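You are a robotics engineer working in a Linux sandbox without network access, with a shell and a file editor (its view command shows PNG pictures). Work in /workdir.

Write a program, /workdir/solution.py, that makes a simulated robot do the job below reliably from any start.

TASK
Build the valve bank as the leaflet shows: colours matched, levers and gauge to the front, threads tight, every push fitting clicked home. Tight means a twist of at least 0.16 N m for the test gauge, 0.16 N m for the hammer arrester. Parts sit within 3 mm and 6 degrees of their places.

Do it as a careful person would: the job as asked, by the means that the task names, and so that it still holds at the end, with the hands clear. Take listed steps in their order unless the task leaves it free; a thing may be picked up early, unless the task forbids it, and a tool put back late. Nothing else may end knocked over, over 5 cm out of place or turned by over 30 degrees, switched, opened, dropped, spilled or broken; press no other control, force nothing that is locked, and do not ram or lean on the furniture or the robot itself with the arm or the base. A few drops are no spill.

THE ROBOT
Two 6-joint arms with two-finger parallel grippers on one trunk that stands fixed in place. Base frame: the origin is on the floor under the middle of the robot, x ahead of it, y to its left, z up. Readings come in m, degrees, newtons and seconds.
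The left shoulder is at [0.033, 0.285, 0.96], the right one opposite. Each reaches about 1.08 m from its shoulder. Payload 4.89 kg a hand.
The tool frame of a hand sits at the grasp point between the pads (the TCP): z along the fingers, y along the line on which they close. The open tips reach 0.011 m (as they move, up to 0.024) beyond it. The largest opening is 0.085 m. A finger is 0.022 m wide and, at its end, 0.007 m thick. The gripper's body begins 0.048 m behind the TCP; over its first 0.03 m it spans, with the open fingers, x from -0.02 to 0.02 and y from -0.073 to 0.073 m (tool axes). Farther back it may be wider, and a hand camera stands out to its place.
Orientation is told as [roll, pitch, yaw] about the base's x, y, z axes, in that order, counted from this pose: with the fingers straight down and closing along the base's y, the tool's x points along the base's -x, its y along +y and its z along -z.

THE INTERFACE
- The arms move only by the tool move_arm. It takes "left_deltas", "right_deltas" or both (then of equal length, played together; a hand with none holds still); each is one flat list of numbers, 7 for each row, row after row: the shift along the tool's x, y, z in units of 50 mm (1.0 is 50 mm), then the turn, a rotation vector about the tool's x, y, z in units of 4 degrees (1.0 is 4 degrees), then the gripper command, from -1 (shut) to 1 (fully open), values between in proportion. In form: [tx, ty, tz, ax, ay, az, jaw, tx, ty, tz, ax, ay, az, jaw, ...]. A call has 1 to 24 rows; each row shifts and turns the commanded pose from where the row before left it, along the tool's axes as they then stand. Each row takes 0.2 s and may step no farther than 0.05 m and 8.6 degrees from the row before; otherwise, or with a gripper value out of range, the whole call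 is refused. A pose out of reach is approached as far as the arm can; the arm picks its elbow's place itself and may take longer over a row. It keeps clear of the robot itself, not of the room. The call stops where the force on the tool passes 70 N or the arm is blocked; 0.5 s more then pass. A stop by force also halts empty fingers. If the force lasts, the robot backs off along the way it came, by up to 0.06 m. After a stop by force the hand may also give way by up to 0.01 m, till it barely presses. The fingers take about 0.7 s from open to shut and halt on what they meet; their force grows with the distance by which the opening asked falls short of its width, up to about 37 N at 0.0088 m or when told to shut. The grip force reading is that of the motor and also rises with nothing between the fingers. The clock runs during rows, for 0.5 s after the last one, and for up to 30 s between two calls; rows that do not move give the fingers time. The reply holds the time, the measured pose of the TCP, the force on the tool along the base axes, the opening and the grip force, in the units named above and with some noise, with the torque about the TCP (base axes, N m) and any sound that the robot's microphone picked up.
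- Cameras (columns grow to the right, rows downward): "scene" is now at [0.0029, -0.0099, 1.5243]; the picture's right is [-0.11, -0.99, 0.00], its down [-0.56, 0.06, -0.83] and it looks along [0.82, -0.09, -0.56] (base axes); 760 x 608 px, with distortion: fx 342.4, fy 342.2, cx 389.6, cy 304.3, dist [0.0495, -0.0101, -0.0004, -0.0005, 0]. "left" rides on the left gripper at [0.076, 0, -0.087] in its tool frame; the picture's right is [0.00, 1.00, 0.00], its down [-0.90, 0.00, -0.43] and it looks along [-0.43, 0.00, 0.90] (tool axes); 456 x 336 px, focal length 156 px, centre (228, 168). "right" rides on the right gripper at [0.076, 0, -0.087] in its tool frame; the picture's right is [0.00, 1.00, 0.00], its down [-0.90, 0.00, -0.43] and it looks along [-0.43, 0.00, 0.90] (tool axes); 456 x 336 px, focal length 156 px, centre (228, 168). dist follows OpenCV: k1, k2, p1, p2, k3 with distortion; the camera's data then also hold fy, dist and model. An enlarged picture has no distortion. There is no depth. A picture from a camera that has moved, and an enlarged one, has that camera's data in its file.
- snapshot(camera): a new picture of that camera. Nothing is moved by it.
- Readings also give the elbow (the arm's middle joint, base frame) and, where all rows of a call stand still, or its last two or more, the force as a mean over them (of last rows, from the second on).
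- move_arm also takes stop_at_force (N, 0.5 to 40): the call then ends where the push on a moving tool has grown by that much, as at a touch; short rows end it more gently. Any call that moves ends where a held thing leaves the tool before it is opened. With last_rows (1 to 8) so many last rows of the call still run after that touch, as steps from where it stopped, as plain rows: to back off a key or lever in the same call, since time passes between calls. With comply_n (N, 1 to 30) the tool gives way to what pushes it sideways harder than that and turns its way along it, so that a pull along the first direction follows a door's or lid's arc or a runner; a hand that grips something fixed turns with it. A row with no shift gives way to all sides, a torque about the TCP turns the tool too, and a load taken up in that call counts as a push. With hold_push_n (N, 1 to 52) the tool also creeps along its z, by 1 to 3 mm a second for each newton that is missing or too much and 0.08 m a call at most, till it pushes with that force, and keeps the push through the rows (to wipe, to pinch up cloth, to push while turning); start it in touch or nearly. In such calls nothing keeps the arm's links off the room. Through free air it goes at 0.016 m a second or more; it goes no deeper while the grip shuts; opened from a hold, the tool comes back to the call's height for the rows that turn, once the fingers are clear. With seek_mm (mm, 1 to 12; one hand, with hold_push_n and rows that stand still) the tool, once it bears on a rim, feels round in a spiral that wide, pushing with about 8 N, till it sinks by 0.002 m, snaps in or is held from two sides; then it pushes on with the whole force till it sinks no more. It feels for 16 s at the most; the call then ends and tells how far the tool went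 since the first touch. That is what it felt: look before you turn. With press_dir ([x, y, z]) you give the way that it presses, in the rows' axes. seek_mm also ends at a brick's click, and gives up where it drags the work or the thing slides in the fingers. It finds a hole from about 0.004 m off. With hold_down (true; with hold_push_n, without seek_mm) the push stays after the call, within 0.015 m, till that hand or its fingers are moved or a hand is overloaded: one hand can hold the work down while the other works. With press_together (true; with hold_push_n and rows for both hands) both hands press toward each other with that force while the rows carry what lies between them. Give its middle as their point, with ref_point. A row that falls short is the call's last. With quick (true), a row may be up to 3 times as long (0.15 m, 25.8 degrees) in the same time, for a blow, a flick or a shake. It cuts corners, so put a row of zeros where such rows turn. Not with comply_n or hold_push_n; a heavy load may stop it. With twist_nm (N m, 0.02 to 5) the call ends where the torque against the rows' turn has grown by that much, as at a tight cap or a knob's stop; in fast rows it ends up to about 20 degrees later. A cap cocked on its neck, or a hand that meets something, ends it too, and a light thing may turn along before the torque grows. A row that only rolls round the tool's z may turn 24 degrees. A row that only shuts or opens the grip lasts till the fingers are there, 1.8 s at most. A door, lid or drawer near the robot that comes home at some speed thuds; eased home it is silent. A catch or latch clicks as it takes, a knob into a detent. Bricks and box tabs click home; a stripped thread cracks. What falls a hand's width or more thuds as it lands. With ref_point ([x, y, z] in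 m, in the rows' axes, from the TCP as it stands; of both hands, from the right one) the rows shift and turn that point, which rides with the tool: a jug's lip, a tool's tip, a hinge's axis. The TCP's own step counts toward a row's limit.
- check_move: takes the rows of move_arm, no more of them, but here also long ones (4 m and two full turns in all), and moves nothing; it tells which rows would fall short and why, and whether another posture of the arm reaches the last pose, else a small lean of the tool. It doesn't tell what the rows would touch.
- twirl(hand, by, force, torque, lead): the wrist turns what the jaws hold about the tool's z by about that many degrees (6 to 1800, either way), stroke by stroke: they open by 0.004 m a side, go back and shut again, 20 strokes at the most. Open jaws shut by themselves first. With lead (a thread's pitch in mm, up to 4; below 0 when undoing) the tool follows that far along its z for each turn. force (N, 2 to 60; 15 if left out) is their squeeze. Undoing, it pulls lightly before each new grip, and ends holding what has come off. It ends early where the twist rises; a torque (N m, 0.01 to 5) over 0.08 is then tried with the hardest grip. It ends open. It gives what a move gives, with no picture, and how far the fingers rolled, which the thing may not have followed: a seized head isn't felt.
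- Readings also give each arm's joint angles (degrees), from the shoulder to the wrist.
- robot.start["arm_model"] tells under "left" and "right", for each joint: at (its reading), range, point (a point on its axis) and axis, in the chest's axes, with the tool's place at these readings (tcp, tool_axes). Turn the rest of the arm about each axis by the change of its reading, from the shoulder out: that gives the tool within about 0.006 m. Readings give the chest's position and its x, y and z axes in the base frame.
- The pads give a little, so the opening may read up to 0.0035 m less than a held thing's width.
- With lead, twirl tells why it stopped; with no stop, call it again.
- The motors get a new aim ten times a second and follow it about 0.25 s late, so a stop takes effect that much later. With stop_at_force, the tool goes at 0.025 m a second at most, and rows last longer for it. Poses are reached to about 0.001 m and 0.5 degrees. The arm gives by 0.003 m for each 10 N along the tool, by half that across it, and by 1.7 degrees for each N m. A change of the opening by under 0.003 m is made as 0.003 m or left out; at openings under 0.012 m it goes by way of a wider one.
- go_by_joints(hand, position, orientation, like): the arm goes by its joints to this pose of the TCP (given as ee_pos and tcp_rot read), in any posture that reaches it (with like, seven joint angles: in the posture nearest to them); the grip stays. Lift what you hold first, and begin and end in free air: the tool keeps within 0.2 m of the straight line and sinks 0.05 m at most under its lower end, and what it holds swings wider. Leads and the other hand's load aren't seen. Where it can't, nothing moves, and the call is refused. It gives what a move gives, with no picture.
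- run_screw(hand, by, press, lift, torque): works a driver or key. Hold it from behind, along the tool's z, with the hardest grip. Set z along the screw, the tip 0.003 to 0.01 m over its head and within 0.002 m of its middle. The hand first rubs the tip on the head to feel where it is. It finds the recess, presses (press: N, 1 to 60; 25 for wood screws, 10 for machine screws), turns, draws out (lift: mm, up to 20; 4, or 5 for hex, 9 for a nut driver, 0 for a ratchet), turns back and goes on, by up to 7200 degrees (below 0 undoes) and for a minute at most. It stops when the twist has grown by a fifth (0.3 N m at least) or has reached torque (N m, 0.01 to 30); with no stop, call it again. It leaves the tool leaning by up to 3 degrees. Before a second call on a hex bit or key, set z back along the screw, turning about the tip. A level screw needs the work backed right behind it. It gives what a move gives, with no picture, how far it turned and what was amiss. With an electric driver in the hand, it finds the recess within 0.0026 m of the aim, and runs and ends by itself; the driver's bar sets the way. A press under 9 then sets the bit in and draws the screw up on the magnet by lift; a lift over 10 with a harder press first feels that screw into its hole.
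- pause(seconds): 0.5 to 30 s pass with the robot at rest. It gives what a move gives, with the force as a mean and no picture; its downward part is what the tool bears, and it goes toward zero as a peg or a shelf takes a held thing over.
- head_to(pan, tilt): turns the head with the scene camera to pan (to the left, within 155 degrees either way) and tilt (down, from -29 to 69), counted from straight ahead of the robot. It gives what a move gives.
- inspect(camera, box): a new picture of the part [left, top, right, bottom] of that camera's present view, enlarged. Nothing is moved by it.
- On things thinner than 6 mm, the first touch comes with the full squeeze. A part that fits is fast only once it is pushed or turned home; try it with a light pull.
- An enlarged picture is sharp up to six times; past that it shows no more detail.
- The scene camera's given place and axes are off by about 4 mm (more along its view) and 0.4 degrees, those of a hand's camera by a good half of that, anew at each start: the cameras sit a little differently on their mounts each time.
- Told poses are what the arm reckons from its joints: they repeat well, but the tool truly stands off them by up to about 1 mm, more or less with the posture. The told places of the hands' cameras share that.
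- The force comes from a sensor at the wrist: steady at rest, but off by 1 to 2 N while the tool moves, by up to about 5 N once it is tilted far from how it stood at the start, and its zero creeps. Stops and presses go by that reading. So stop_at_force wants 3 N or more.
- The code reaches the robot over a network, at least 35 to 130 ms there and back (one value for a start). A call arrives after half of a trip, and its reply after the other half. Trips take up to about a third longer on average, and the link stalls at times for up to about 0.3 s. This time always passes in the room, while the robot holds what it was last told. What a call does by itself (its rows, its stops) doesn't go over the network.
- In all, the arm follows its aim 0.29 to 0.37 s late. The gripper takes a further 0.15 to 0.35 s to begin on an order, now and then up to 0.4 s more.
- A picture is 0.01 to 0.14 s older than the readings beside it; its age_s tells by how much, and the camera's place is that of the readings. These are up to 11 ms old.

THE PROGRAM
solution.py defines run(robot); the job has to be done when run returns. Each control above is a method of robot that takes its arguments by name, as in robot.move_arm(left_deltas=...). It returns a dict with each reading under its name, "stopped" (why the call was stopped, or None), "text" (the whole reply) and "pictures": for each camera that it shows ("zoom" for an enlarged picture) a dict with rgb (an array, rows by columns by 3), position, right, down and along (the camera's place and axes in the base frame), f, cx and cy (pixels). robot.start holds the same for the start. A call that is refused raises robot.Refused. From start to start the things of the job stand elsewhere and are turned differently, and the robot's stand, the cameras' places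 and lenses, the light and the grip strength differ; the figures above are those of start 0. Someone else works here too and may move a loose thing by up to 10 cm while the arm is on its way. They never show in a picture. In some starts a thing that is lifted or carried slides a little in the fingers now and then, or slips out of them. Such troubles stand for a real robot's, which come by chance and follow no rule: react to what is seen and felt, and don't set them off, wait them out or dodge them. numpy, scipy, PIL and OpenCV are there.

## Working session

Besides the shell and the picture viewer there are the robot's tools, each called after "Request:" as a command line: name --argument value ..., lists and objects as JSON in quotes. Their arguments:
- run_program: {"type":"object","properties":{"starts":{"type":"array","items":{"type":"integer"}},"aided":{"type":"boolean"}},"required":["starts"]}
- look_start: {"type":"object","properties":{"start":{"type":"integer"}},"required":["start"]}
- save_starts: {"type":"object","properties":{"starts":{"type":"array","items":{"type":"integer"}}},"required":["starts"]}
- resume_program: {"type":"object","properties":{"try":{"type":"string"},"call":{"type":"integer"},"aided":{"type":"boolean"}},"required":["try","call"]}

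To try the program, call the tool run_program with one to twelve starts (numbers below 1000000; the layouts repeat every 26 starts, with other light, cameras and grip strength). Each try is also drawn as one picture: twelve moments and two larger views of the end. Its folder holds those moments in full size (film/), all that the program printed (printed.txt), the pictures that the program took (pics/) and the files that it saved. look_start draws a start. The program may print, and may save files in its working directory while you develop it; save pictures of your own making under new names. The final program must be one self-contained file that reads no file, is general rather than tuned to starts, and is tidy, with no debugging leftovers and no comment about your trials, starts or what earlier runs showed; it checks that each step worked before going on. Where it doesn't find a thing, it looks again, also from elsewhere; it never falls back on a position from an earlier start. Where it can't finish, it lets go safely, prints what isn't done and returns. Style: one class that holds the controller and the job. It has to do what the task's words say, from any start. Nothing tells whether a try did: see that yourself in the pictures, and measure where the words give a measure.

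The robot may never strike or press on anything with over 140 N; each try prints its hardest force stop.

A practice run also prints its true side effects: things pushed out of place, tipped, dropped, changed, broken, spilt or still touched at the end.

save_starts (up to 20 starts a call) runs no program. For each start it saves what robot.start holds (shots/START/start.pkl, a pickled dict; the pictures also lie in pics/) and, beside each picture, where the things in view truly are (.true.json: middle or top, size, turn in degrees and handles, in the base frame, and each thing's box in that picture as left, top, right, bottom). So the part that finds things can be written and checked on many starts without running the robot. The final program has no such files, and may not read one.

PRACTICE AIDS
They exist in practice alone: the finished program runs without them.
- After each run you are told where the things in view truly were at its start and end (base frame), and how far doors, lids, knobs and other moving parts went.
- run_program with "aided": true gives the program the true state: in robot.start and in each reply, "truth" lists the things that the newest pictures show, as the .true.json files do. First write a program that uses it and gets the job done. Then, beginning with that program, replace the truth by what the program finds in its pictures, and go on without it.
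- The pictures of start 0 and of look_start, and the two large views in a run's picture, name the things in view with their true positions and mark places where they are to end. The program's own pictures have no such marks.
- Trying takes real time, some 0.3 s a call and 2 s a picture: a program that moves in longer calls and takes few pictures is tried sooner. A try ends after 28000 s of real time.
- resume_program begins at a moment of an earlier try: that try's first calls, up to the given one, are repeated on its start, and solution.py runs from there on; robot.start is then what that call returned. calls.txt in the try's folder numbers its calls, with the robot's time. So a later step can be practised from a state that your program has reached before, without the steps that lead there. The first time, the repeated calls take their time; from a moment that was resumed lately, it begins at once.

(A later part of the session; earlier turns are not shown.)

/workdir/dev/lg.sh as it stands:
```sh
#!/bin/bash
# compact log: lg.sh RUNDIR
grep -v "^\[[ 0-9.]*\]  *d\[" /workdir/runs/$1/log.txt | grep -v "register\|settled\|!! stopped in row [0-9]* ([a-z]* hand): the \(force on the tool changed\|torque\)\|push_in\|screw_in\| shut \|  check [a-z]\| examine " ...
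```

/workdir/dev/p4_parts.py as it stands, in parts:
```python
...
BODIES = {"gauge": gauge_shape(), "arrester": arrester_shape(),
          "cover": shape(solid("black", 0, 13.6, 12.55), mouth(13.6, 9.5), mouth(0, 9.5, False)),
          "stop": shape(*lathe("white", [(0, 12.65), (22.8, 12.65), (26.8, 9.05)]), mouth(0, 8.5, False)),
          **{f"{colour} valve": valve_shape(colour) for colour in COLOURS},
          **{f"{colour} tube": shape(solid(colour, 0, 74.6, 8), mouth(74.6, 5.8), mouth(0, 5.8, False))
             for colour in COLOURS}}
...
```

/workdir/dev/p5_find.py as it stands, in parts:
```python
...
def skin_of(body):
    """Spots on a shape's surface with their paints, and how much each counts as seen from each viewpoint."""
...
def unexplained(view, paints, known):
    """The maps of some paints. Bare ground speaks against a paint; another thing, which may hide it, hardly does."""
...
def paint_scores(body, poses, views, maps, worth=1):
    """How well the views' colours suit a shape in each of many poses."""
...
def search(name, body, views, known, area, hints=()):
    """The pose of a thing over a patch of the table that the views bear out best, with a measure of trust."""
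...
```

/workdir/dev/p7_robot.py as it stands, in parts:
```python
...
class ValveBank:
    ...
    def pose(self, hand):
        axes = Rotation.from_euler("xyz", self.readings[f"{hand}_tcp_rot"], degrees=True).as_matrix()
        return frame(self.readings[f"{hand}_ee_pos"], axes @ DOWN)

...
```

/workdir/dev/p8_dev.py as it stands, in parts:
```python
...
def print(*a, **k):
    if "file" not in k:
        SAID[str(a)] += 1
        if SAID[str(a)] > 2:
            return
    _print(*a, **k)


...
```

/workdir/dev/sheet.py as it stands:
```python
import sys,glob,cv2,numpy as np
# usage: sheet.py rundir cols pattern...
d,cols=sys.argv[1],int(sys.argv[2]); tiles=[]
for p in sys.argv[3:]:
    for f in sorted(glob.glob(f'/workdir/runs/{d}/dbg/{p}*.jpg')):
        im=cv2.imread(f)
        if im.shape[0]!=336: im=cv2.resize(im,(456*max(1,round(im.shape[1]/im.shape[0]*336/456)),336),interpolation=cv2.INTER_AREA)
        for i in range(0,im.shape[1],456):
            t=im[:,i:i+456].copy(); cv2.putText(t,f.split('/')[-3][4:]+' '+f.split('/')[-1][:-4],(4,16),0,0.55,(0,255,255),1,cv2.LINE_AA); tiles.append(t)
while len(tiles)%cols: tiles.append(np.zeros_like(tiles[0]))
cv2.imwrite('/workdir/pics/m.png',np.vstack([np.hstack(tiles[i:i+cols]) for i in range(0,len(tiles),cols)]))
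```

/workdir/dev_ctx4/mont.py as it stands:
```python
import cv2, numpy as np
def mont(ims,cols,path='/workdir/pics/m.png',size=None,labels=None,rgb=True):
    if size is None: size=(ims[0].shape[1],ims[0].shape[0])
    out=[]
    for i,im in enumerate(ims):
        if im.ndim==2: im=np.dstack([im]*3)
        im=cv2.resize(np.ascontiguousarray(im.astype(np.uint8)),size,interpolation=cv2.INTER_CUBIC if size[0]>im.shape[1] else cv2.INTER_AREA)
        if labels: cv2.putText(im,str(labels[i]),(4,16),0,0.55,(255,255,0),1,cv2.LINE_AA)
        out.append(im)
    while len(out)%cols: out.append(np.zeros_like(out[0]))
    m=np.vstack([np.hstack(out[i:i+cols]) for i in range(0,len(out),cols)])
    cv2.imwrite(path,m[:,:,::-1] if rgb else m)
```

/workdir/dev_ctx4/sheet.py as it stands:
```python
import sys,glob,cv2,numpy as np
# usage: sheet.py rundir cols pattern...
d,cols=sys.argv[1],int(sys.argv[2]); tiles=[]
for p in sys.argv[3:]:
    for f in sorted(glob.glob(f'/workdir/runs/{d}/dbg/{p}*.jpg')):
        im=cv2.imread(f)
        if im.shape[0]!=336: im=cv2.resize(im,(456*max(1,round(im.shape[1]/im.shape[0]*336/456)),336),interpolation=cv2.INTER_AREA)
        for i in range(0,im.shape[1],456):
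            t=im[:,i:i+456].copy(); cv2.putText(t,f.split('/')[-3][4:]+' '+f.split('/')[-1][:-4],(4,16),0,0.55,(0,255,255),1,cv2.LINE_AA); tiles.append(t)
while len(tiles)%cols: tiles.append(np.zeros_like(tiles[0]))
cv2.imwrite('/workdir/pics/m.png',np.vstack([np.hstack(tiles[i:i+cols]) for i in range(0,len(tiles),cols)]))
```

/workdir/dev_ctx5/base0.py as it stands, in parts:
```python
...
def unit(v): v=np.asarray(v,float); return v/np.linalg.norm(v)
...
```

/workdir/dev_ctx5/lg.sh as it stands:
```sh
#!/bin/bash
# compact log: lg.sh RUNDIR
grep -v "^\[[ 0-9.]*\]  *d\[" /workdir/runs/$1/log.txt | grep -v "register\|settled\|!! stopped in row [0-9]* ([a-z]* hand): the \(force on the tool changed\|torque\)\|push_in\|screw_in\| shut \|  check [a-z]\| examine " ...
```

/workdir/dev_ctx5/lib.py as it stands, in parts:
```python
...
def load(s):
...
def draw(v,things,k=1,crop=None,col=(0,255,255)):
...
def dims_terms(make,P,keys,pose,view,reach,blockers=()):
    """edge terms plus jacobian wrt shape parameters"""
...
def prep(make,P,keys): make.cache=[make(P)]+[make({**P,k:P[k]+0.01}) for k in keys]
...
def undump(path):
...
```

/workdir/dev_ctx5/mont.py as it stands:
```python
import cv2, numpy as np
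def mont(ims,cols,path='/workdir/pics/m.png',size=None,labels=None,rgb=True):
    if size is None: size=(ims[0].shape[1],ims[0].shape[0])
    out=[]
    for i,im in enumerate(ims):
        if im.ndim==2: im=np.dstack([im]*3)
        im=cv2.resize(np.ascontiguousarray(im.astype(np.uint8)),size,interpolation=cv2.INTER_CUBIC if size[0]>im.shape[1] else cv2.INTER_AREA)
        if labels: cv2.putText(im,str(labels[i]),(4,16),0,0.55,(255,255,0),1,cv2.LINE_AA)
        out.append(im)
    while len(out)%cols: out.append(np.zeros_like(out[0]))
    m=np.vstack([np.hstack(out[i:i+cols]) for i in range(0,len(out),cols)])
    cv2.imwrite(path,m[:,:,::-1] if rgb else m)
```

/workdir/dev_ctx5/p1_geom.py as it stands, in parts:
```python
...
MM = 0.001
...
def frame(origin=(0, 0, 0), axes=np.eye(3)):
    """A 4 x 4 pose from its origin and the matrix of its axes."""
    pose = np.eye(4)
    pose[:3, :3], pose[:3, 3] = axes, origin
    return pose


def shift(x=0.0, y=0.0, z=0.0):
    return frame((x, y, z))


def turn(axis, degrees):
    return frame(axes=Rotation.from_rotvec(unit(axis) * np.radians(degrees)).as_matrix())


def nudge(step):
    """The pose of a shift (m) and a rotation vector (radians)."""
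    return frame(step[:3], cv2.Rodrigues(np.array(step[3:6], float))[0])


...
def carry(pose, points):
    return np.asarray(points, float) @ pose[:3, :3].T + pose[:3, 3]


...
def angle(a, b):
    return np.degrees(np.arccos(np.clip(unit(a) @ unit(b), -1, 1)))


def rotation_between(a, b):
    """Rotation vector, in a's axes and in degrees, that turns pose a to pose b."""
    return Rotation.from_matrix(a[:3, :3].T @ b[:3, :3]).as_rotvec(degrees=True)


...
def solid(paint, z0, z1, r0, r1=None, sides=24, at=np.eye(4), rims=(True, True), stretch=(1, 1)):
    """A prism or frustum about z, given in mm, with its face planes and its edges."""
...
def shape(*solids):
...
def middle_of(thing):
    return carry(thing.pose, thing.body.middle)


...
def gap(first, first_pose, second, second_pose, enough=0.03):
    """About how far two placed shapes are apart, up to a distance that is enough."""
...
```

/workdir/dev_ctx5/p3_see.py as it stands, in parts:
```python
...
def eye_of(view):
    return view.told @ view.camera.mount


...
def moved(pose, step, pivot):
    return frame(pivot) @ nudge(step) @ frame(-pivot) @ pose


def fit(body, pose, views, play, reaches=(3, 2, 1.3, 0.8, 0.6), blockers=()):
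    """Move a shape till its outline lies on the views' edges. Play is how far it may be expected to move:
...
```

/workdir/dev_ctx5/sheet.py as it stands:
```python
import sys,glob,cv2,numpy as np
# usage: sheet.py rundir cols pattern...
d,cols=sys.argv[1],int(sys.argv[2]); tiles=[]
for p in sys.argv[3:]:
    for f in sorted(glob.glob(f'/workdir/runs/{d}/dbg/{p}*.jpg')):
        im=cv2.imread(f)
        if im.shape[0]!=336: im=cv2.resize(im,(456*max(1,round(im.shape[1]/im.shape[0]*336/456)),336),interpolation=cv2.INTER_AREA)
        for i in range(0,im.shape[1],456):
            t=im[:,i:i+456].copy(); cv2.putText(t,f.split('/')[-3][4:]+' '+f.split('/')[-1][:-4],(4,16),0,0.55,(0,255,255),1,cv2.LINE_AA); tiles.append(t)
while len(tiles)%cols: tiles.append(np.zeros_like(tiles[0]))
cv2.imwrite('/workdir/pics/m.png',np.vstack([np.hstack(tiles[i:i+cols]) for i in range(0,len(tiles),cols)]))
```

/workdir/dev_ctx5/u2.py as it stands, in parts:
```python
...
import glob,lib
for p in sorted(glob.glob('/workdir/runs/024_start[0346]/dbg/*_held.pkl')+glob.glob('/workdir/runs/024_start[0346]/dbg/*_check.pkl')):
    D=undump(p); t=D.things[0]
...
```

View /workdir/pics/m.png

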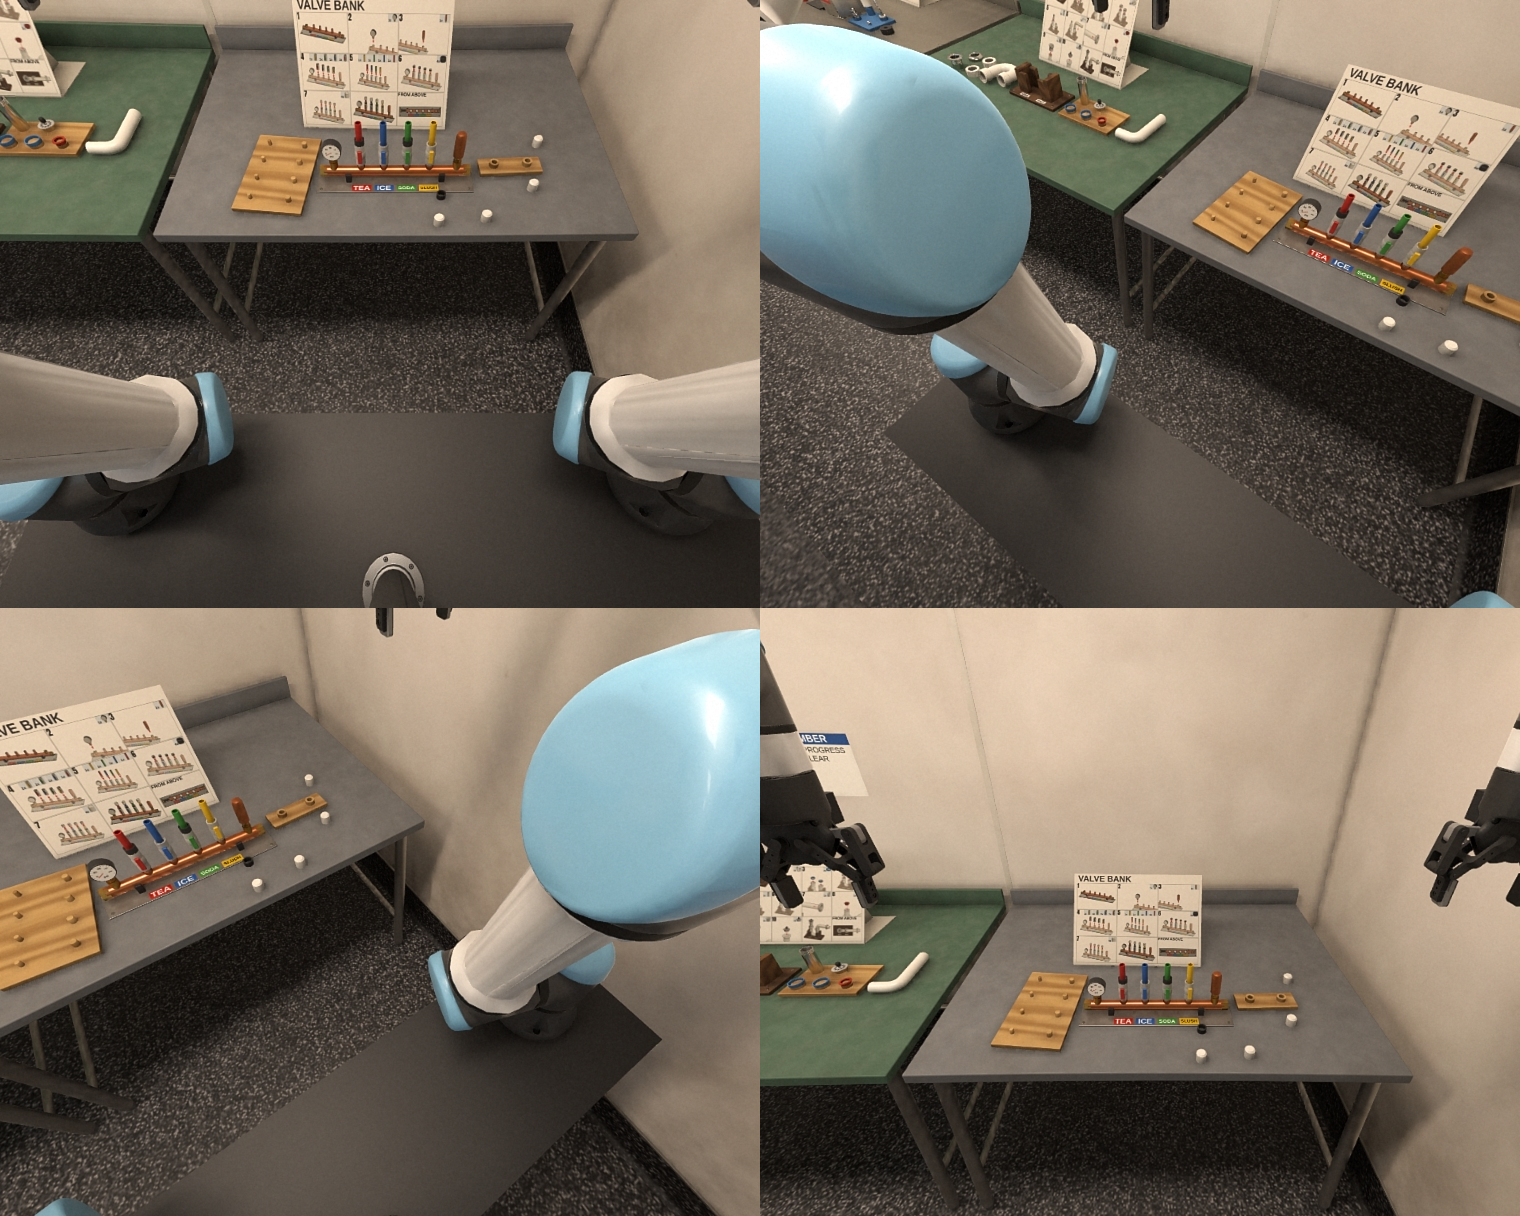

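```bash
cd /workdir/dev; ./lg.sh 027_start109 260 | grep -v "found.*\[\]" | head -24; echo; ./lg.sh 027_start119 300 | head -24; grep -n "1060\|106[0-9], -8" ../runs/027_start119/log.txt | cut -c1-160 | head -8; python3 -c "
import cv2,glob
im=cv2.imread(sorted(glob.glob('/workdir/runs/027_start109/dbg/*_find.jpg'))[0]); print(im.shape); cv2.imwrite('/workdir/pics/m.png',im)"
```

```text
[  17   22.1]  found (13s of 18) [cover@[666, -134, 747]t0 tr1.60, red valve@[847, 359, 782]t0 tr1.58, cover@[728, 88, 747]t0 tr1.57, cover@[717, -315, 747]t0 tr1.57, yellow valve@[779, 373, 782]t0 tr1.55, blue tube@[943, 441, 791]t0 tr1.45, green tube@[737, 4
[  17   22.1]  find_missing gauge arrester red valve blue valve green valve yellow valve red tube blue tube green tube yellow tube cover cover cover cover stop stop stop stop
[  29   62.8]      found (12s of 6) [green valve@[915, 344, 782]t0 tr1.19, blue tube@[941, 441, 791]t0 tr1.09, yellow tube@[872, 456, 792]t0 tr1.07, red valve@[846, 359, 782]t0 tr0.95, yellow valve@[778, 374, 781]t1 tr0.89]
[  33   82.0]      found (3s of 4) [blue valve@[665, 405, 754]t90 tr1.23, yellow valve@[778, 373, 782]t0 tr1.10, green tube@[736, 486, 791]t1 tr1.03]
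[  37   91.5]      found (1s of 3) [green tube@[735, 484, 792]t0 tr1.08, red tube@[804, 470, 792]t0 tr0.88]
[  45  107.9]      found (2s of 4) [red tube@[803, 470, 790]t0 tr1.04, yellow tube@[877, 442, 785]t16 tr1.02, blue tube@[940, 441, 793]t0 tr0.97]
[  53  125.4]      found (0s of 2) [cover@[727, 88, 747]t1 tr1.30]
[  78  186.1]      found (3s of 3) [cover@[666, -135, 746]t1 tr1.26, stop@[679, -208, 754]t0 tr1.03]
[  82  195.4]      found (5s of 6) [cover@[717, -315, 747]t0 tr1.43, stop@[729, -260, 753]t1 tr1.20, stop@[680, -208, 754]t1 tr1.01, stop@[746, -385, 754]t1 tr1.00]
[  86  207.9]      found (1s of 1) [stop@[895, -94, 753]t1 tr1.13]
[  86  207.9]  fetch gauge@[820, 202, 823]t0
[  86  207.9]    find_missing gauge
[  90  219.2]      found (3s of 2) [arrester@[849, -244, 753]t91 tr1.20]
[  90  219.2]    find_missing gauge
[  97  227.9]      found (1s of 1) [gauge@[826, -302, 787]t0 tr0.95]
[ 101  239.2]        found (4s of 2) [arrester@[849, -244, 753]t91 tr1.19]
[ 105  249.2]        found (4s of 3) [cover@[910, -307, 747]t0 tr1.37, arrester@[849, -244, 752]t91 tr1.19]
[ 109  260.6]        found (6s of 5) [cover@[717, -315, 746]t0 tr1.38, stop@[729, -260, 753]t1 tr1.13, stop@[680, -208, 753]t1 tr0.98, stop@[746, -385, 754]t1 tr0.94]
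[ 117  282.2]        found (3s of 2) [stop@[895, -94, 754]t0 tr1.13]
[ 121  292.7]        found (2s of 2) [stop@[747, -385, 754]t1 tr1.16]
[ 125  302.1]        found (5s of 3) [cover@[666, -134, 746]t0 tr1.24, stop@[679, -208, 754]t0 tr1.08]
[ 146  358.1]        found (3s of 2) [cover@[727, 88, 747]t1 tr1.35]
[ 166  405.9]        found (10s of 6) [green valve@[915, 344, 782]t0 tr1.20, blue tube@[941, 441, 791]t0 tr1.13, yellow valve@[778, 374, 782]t0 tr1.02, red valve@[846, 359, 782]t0 tr1.02, yellow tube@[872, 456, 792]t0 tr0.97]
[ 170  422.7]        found (6s of 4) [blue valve@[665, 404, 755]t90 tr1.22, yellow valve@[778, 373, 782]t0 tr1.10, green tube@[736, 485, 790]t0 tr1.04]

[  17   22.0]  found (12s of 18) [cover@[719, -154, 747]t0 tr1.65, cover@[1060, -84, 747]t0 tr1.60, cover@[651, -256, 747]t0 tr1.60, cover@[735, -501, 747]t0 tr1.59, blue tube@[895, 442, 791]t0 tr1.58, green tube@[686, 450, 791]t0 tr1.57, arrester@[802, -385, 753]t90 tr1.50, red tube@[755, 447, 791]
[  17   22.0]  find_missing gauge arrester red valve blue valve green valve yellow valve red tube blue tube green tube yellow tube cover cover cover cover stop stop stop stop
[  25   48.5]    found (1s of 1) [red valve@[794, 349, 767]t90 tr1.10]
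[  29   60.0]      found (5s of 2) [red valve@[794, 349, 767]t90 tr1.23, yellow valve@[745, 347, 781]t0 tr1.07]
[  34   82.5]    found (0s of 1) [cover@[1060, -83, 747]t0 tr1.35]
[  34   82.5]  move_aside cover@[1060, -83, 747]t0 tr1.35
[  34   82.5]  fetch gauge@[821, 202, 823]t0
[  34   82.5]    find_missing gauge
[  38   90.3]      found (1s of 1) [gauge@[866, -295, 765]t90 tr1.25]
[  38   90.3]    plan (1s) [<right w50 c1.1>, <left w20 c10.4>]
[  38   90.3]    pick <right w50 c0.1 lean0 roll-23 op68> gauge@[866, -295, 765]t90 tr1.25
[  40   95.2]      pre 0.72 d[ 0.07  0.33 -0.92] r[0.03 0.41 0.13]
[  43  100.5]      took d[0.6  0.5  0.25] r[-0.02  0.13 -0.12] w 0.0482 g 51.3 F [-0.16  0.35  1.7 ]
[  44  102.2]  plan (0s) [<right w50 c0.0>, <left w20 c9.3>]
[  44  102.2]  hand_over <left w20 c9.3>
[  48  110.5]    held 0.68 0.68 0.64 tool axes: d[0.72 0.6  2.98] r[-0.02  3.04 -0.48] w 0.0482
[  52  117.0]    took d[-0.07 -0.18  0.45] r[-0.02 -0.22 -0.1 ] w 0.022 g 52.2 F [-0.57 -1.88  1.84]
[  54  119.5]  plan (0s) [<left w20 c0.3>]
[  54  119.5]  mount <left w20 c0.3 lean0 roll96 op38> gauge@[821, 202, 823]t0
[  58  127.5]    held 0.70 0.70 0.69 tool axes: d[ 0.95 -1.12 -1.14] r[ 1.49  0.13 -0.36] w 0.022
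[  60  131.2]    screw d[-0.92 -0.59  4.11] r[ 0.39 -0.46 -0.24]
[ 111  223.3]    check 2 0.62 d[ 0.92  0.21 -0.11] r[ 0.31 -1.6   0.18]
[ 111  223.3]  fetch arrester@[820, -122, 835]t0
[ 111  223.3]    find_missing arrester
1:[  17   22.0]  found (12s of 18) [cover@[719, -154, 747]t0 tr1.65, cover@[1060, -84, 747]t0 tr1.60, cover@[651, -256, 747]t0 tr1.60, cover@[735, -501, 747]t0 
7:[  34   82.5]    found (0s of 1) [cover@[1060, -83, 747]t0 tr1.35]
8:[  34   82.5]  move_aside cover@[1060, -83, 747]t0 tr1.35
539:[ 566  990.5]      found (0s of 1) [cover@[1060, -83, 747]t0 tr1.38]
541:[ 566  990.5]    move_aside cover@[1060, -83, 747]t0 tr1.38
546:[ 570  998.5]      found (0s of 1) [cover@[1060, -83, 746]t0 tr1.38]
548:[ 570  998.5]    move_aside cover@[1060, -83, 746]t0 tr1.38
553:[ 574 1006.5]      found (0s of 1) [cover@[1060, -83, 747]t0 tr1.37]
(608, 2049, 3)
```

View /workdir/pics/m.png

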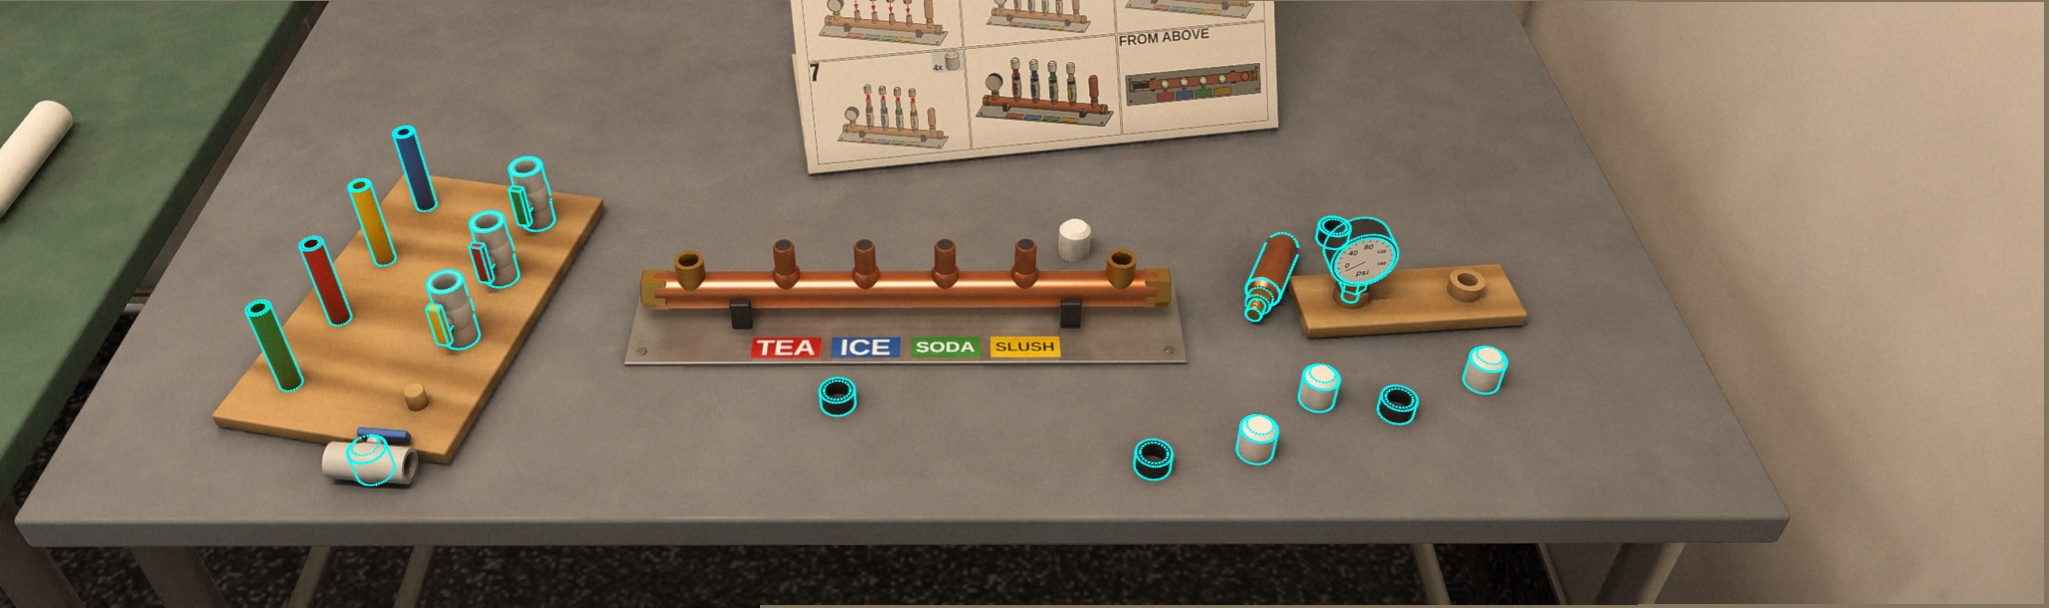

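```bash
cd /workdir/dev; python3 sheet.py 027_start109 4 0090 0101; cat > u3.py <<'EOF'
from lib import *
for n in ('0090','0101','0105'):
    D=undump(f'027_start109/dbg/{n}_find')
    print(n,D.names,[(h.name,h.pose[:3,3]) for h in D.hints])
    r=search('gauge',BODIES['gauge'],D.views,D.known,D.area,[h.pose for h in D.hints if h.name=='gauge'])
    print(r.trust,r.confirmed,middle_of(r),r.pose[:3,:3])
    for h in D.hints:
        if h.name=='gauge':
            p,c=fit(h.body,h.pose,D.views,[5,5,5,10,10,10],(3,2,1.3,.8),[k for k in D.known if k.name=='holder'])
            maps=[unexplained(v,skin_of(h.body).paints,D.known) for v in D.views]
            print(' hint',c,paint_scores(h.body,p[None],D.views,maps),carry(p,h.body.middle))
            print([k.name for k in D.known if gap(k.body,k.pose,h.body,p,0)<0])
EOF
python3 u3.py
```

```text
0090 ['gauge', 'arrester'] [('arrester', array([ 0.8051, -0.2243,  0.7532])), ('gauge', array([ 0.8258, -0.302 ,  0.752 ]))]
0.645994232653474 0.48387893822641154 [ 0.8254 -0.2994  0.7908] [[-0.9937  0.0973 -0.0552]
 [-0.0887 -0.9858 -0.1423]
 [-0.0683 -0.1365  0.9883]]
 hint 0.40882239175722174 [0.2878] [ 0.8251 -0.2999  0.7901]
['holder']
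0101 ['gauge', 'arrester'] [('arrester', array([ 0.8064, -0.2249,  0.754 ])), ('gauge', array([ 0.826 , -0.3019,  0.752 ]))]
0.5700294834463692 0.42297436596164045 [ 0.826  -0.3013  0.7914] [[ 0.9891 -0.0519 -0.1375]
 [ 0.0566  0.9979  0.0301]
 [ 0.1356 -0.0375  0.99  ]]
 hint 0.40117768509925145 [0.2864] [ 0.825  -0.3009  0.7898]
['holder']
0105 ['gauge', 'arrester', 'cover'] [('cover', array([ 0.9093, -0.3067,  0.74  ])), ('arrester', array([ 0.8062, -0.2249,  0.7538]))]
0.3720857066573971 0.28609178779869593 [ 0.8231 -0.2082  0.7596] [[ 0.9823 -0.1148  0.1477]
 [-0.0492  0.6031  0.7961]
 [-0.1805 -0.7893  0.5869]]
```

View /workdir/pics/m.png

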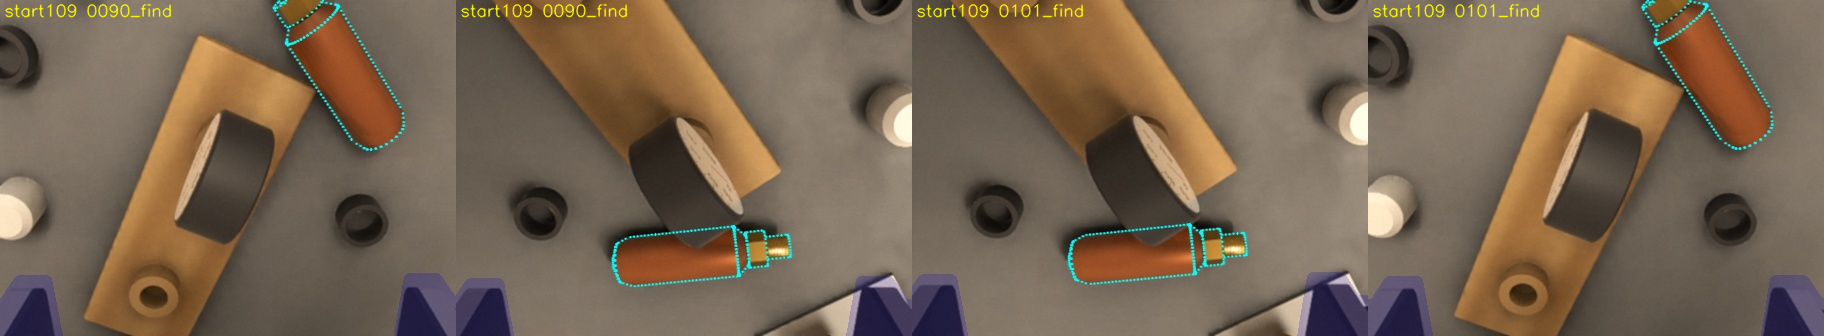

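```bash
cd /workdir/dev; cat > u3.py <<'EOF'
from lib import *
D=undump(f'027_start109/dbg/0090_find')
h=[h for h in D.hints if h.name=='gauge'][0]; body=h.body
bl=[k for k in D.known if k.name=='holder']
maps=[unexplained(v,skin_of(body).paints,D.known) for v in D.views]
res=[]
rng=np.random.default_rng(0)
for i in range(300):
    g=moved(h.pose,rng.normal(size=6)*[.003,.003,.004,.1,.1,.1],middle_of(h))
    p,c=fit(body,g,D.views,[5,5,5,10,10,10],(3,2,1.3,.8),bl); res.append((c,p))
res.sort(key=lambda r:-r[0])
for c,p in res[:40:5]: print(round(c,2),paint_scores(body,p[None],D.views,maps),p[:3,3],rotation_between(h.pose,p))
p0,_=fit(body,h.pose,D.views,[5,5,5,10,10,10],(3,2,1.3,.8),bl)
ims=[draw(v,[(body,p)],4,(middle_of(h),0.04)) for p in (p0,res[0][1]) for v in D.views]
ims=[cv2.resize(i,(800,600)) for i in ims]
cv2.imwrite('/workdir/pics/m.png',np.vstack([np.hstack(ims[:2]),np.hstack(ims[2:])])[:,:,::-1])
EOF
python3 u3.py
```

```text
0.61 [0.331] [ 0.8208 -0.3076  0.7556] [-7.9629  2.9074 -0.8507]
0.57 [0.3415] [ 0.822  -0.3058  0.7552] [-5.9002  0.1891 -1.08  ]
0.53 [0.321] [ 0.8215 -0.3074  0.758 ] [-6.3898  0.9606 -0.1139]
0.51 [0.3386] [ 0.8226 -0.3088  0.7525] [-8.0207  0.2117 -0.1527]
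0.47 [0.3515] [ 0.8222 -0.3093  0.7537] [-9.0377  0.7636 -0.0182]
0.44 [0.3287] [ 0.8209 -0.3051  0.7548] [-4.7981  3.0288  0.8549]
0.42 [0.272] [ 0.8321 -0.3093  0.7565] [-11.2718  -8.0065  -0.8436]
0.41 [0.2728] [ 0.8324 -0.3102  0.7573] [-12.4788  -8.1261  -0.1594]
```

View /workdir/pics/m.png

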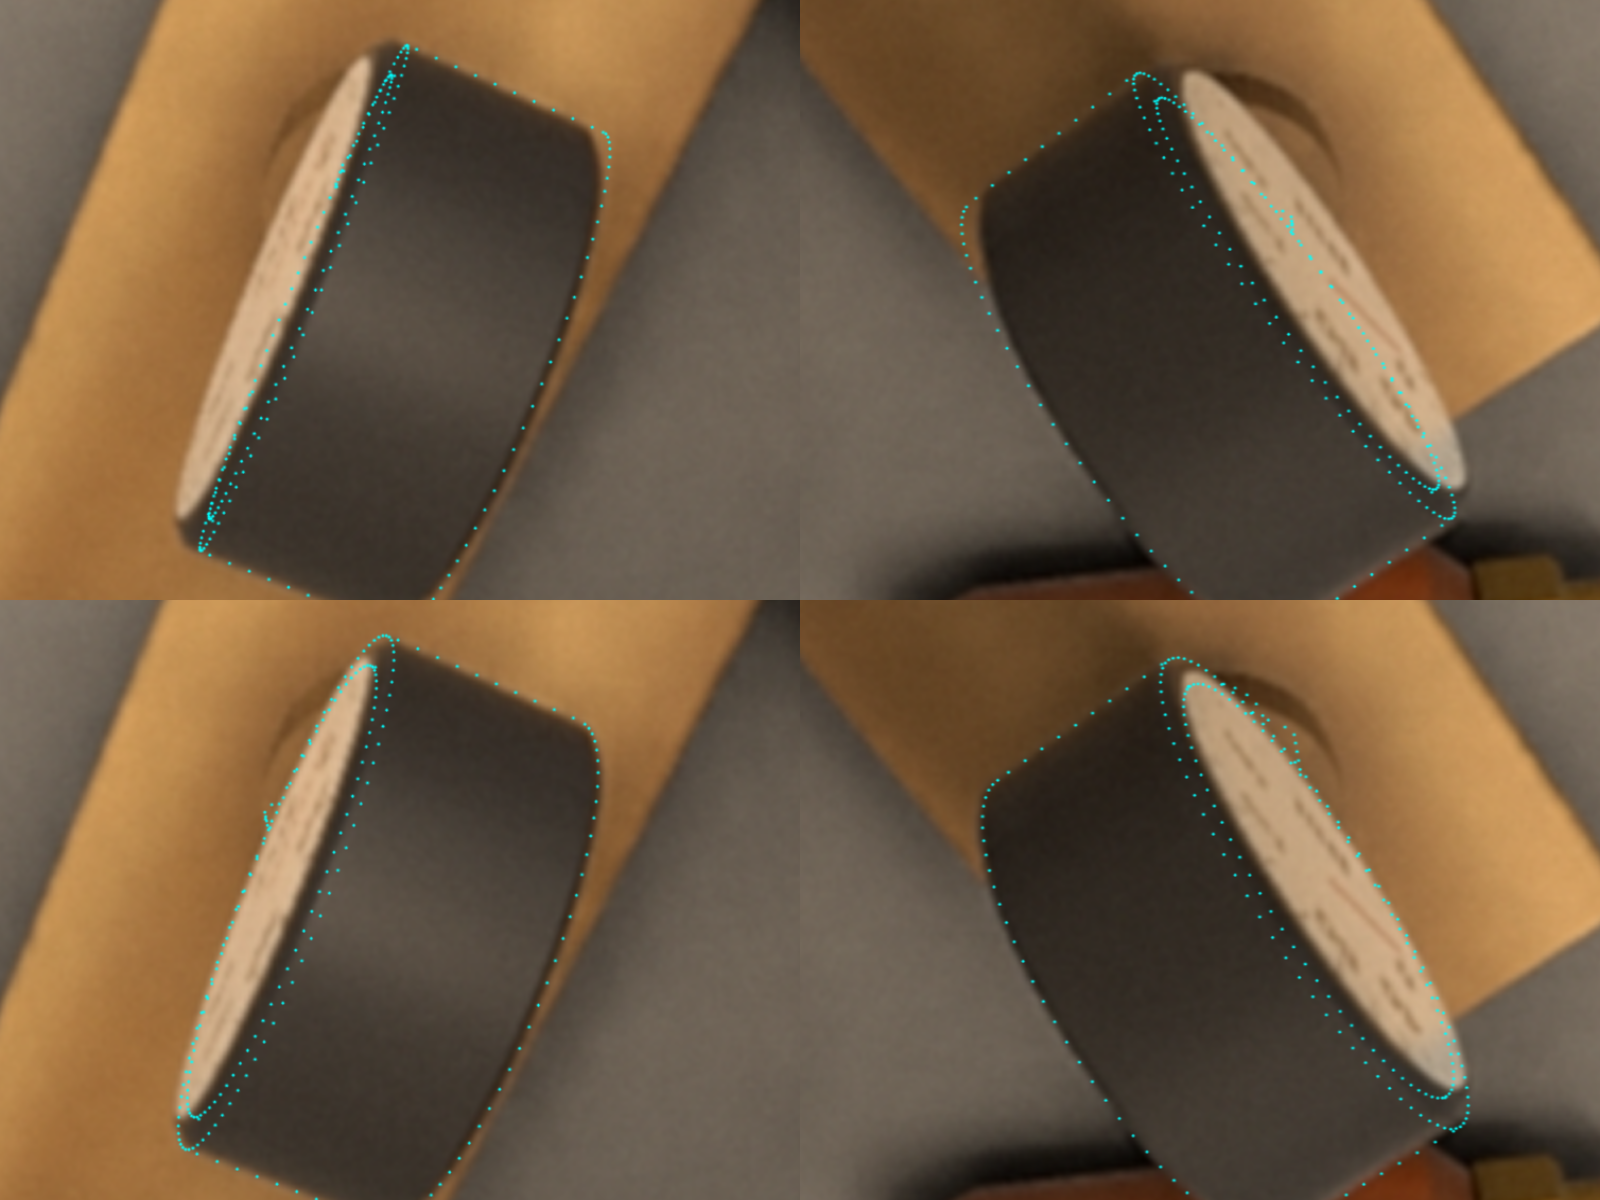

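```bash
cd /workdir/dev; cat > u4.py <<'EOF'
from lib import *
import glob
def make(P):
    at = shift(z=P['zc'] * MM) @ turn(Y, 90)
    return shape(solid("brass", 0, P['h1'], P['r1']), solid("brass", P['h1'], P['h2'], P['r2'], sides=6, at=turn(Z, 30)),
                 solid("black", P['xs'], P['xb'], P['R'], sides=40, at=at, rims=(False, True)),
                 solid("black", P['xf'], P['xs'], P['rb'], P['R'], sides=40, at=at, rims=(False, True)),
                 solid("dial", P['xf']-0.1, P['xf']+0.2, P['rd'], sides=40, at=at, rims=(True, False)))
P=dict(zc=46,h1=11.8,r1=5.95,h2=22,r2=9.85,xs=-10,xb=9.9,R=25,xf=-12,rb=22.7,rd=22.5)
keys=['zc','h1','r1','h2','r2','xs','xb','R','xf','rd']
obs=[]
for p in sorted(glob.glob('/workdir/runs/02[47]_start*/dbg/00*_*.pkl')):
    if not p.endswith(('find.pkl','held.pkl')): continue
    d=pickle.load(open(p,'rb'))
    if len(d['views'])!=2 or not any(n=='gauge' for n,_ in d['things']): continue
    D=undump(p); t=[t for t in D.things if t.name=='gauge'][0]
    obs.append(Record(p=p,views=D.views,pose=t.pose,bl=[k for k in D.known+D.things if k.name!='gauge' and np.linalg.norm(k.pose[:3,3]-t.pose[:3,3])<0.25]))
D=undump(f'027_start109/dbg/0090_find'); h=[h for h in D.hints if h.name=='gauge'][0]
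obs.append(Record(p='/workdir/runs/109',views=D.views,pose=frame((0.8228,-0.3076,0.7556),h.pose[:3,:3])@nudge([0,0,0,*np.radians([-8,2,-0.8])]),bl=[k for k in D.known if k.name=='holder']))
print(len(obs))
old=[fit(BODIES['gauge'],o.pose,o.views,[2,2,2,4,4,4],(1.3,1,.8),o.bl)[1] for o in obs]
for it,reach in enumerate((2.5,2,1.5,1.2,1,0.8,0.8,0.8)):
    P['rb']=P['rd']+0.2
    prep(lambda Q:make(Q),P,keys) if False else None
    make.cache=[make(P)]+[make({**P,k:P[k]+0.01}) for k in keys]
    H=np.eye(len(keys))*1.0; g=np.zeros(len(keys)); cs=[]
    for o in obs:
        o.pose,c=fit(make.cache[0],o.pose,o.views,[2,2,2,4,4,4],(reach,reach*0.8),o.bl); cs.append(c)
        A=[];w=[];m=[]
        piv=carry(o.pose,make.cache[0].middle)
        for v in o.views:
            t,J=dims_terms(make,P,keys,o.pose,v,reach*MM,o.bl)
            if t is None: continue
            A.append(np.hstack([t.slope*MM,np.cross(t.points-piv,t.slope)*0.017,J])); w.append(t.weight); m.append(t.miss)
        A=np.vstack(A);w=np.concatenate(w);m=np.concatenate(m)
        N=A.T*w@A; b=A.T@(w*m); K=N[6:,:6]@np.linalg.inv(N[:6,:6]+np.eye(6)*0.1)
        H+=N[6:,6:]-K@N[:6,6:]; g+=b[6:]-K@b[:6]
    H[keys.index('xb'),keys.index('xb')]+=0
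    s=np.linalg.solve(H,g)
    for k,x in zip(keys,s): P[k]+=x
    print(round(np.mean(cs),3),{k:round(float(P[k]),2) for k in keys})
print('old',np.mean(old))
print([(round(a,2),round(b,2)) for a,b in zip(old,cs)])
EOF
time python3 u4.py 2>&1 | sed 's/np.float64//g'
```

```text
60
0.865 {'zc': 45.79, 'h1': 11.76, 'r1': 6.03, 'h2': 21.91, 'r2': 9.76, 'xs': -10.36, 'xb': 10.46, 'R': 24.77, 'xf': -11.11, 'rd': 22.71}
0.876 {'zc': 45.84, 'h1': 11.78, 'r1': 6.04, 'h2': 21.89, 'r2': 9.73, 'xs': -10.75, 'xb': 10.48, 'R': 24.7, 'xf': -11.09, 'rd': 22.73}
0.846 {'zc': 45.84, 'h1': 11.78, 'r1': 6.03, 'h2': 21.86, 'r2': 9.73, 'xs': -10.97, 'xb': 10.4, 'R': 24.69, 'xf': -11.2, 'rd': 22.69}
0.809 {'zc': 45.82, 'h1': 11.74, 'r1': 6.04, 'h2': 21.86, 'r2': 9.73, 'xs': -11.05, 'xb': 10.42, 'R': 24.68, 'xf': -11.23, 'rd': 22.68}
0.773 {'zc': 45.81, 'h1': 11.7, 'r1': 6.06, 'h2': 21.91, 'r2': 9.73, 'xs': -11.11, 'xb': 10.42, 'R': 24.67, 'xf': -11.27, 'rd': 22.69}
0.73 {'zc': 45.82, 'h1': 11.69, 'r1': 6.07, 'h2': 21.98, 'r2': 9.74, 'xs': -11.14, 'xb': 10.44, 'R': 24.66, 'xf': -11.28, 'rd': 22.71}
0.732 {'zc': 45.83, 'h1': 11.68, 'r1': 6.08, 'h2': 22.02, 'r2': 9.75, 'xs': -11.16, 'xb': 10.45, 'R': 24.66, 'xf': -11.3, 'rd': 22.72}
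0.734 {'zc': 45.82, 'h1': 11.67, 'r1': 6.09, 'h2': 22.04, 'r2': 9.75, 'xs': -11.16, 'xb': 10.48, 'R': 24.65, 'xf': -11.29, 'rd': 22.73}
old 0.7248283914216306
[((0.83), (0.64)), ((0.71), (0.68)), ((0.61), (0.78)), ((0.78), (0.59)), ((0.82), (0.8)), ((0.66), (0.81)), ((0.83), (0.7)), ((0.69), (0.82)), ((0.6), (0.78)), ((0.75), (0.66)), ((0.77), (0.76)), ((0.67), (0.8)), ((0.76), (0.63)), ((0.71), (0.72)), ((0.64), (0.79)), ((0.65), (0.8)), ((0.83), (0.69)), ((0.76), (0.69)), ((0.78), (0.73)), ((0.67), (0.84)), ((0.81), (0.69)), ((0.81), (0.7)), ((0.64), (0.77)), ((0.82), (0.74)), ((0.81), (0.74)), ((0.78), (0.84)), ((0.58), (0.74)), ((0.83), (0.7)), ((0.76), (0.77)), ((0.76), (0.76)), ((0.66), (0.81)), ((0.74), (0.58)), ((0.77), (0.66)), ((0.64), (0.83)), ((0.81), (0.7)), ((0.83), (0.72)), ((0.84), (0.73)), ((0.84), (0.69)), ((0.66), (0.82)), ((0.77), (0.69)), ((0.73), (0.73)), ((0.67), (0.76)), ((0.78), (0.65)), ((0.8), (0.63)), ((0.66), (0.77)), ((0.74), (0.68)), ((0.67), (0.75)), ((0.64), (0.78)), ((0.76), (0.68)), ((0.69), (0.65)), ((0.7), (0.81)), ((0.82), (0.72)), ((0.74), (0.77)), ((0.72), (0.77)), ((0.64), (0.73)), ((0.61), (0.77)), ((0.8), (0.68)), ((0.71), (0.7)), ((0.67), (0.81)), ((0.3), (0.77))]
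real	0m13.534s
user	0m13.102s
sys	0m0.366s
```

```bash
cd /workdir/dev; cat > u5.py <<'EOF'
from lib import *
import glob
ims=[]
for p in sorted(glob.glob('/workdir/runs/027_start1[01]*/dbg/00[0-6]*_*.pkl')):
    d=pickle.load(open(p,'rb'))
    if len(d['views'])!=2 or not any(n=='gauge' for n,_ in d['things']): continue
    D=undump(p); t=[t for t in D.things if t.name=='gauge'][0]; c=carry(t.pose,[0,0,0.04])
    for v in D.views:
        way=unit(eye_of(v)[:3,3]-c); a=angle(way,t.pose[:3,0]); sc=v.f/np.linalg.norm(eye_of(v)[:3,3]-c)/1000
        ims.append((a,sc,cv2.resize(draw(v,[],4,(c,0.05)),(600,444))))
ims=[i for i in ims if i[1]>2.5]
ims.sort(key=lambda i:i[0]); print([(round(a),round(s,1)) for a,s,_ in ims])
sel=[min(ims,key=lambda i:abs(i[0]-a)) for a in (20,50,70,85,95,110,130,150,175)]
for a,s,im in sel: cv2.putText(im,str(round(a)),(5,20),0,0.7,(255,255,0))
cv2.imwrite('/workdir/pics/m.png',np.vstack([np.hstack([i[2] for i in sel[k:k+3]]) for k in (0,3,6)])[:,:,::-1])
EOF
python3 u5.py | sed 's/np.float64//g'
```

```text
[(12, (2.6)), (18, (3.8)), (18, (2.6)), (22, (2.5)), (22, (3.6)), (24, (2.5)), (32, (3.7)), (33, (3.7)), (33, (3.6)), (37, (3.8)), (37, (3.7)), (40, (3.7)), (43, (2.5)), (49, (3.9)), (50, (3.7)), (87, (4.1)), (88, (4.2)), (88, (4.2)), (88, (4.2)), (88, (4.2)), (89, (4.1)), (89, (4.1)), (89, (3.9)), (89, (4.2)), (89, (3.9)), (89, (3.9)), (90, (3.9)), (90, (4.0)), (90, (3.8)), (90, (3.8)), (91, (4.0)), (91, (3.9)), (91, (4.0)), (93, (3.9))]
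```

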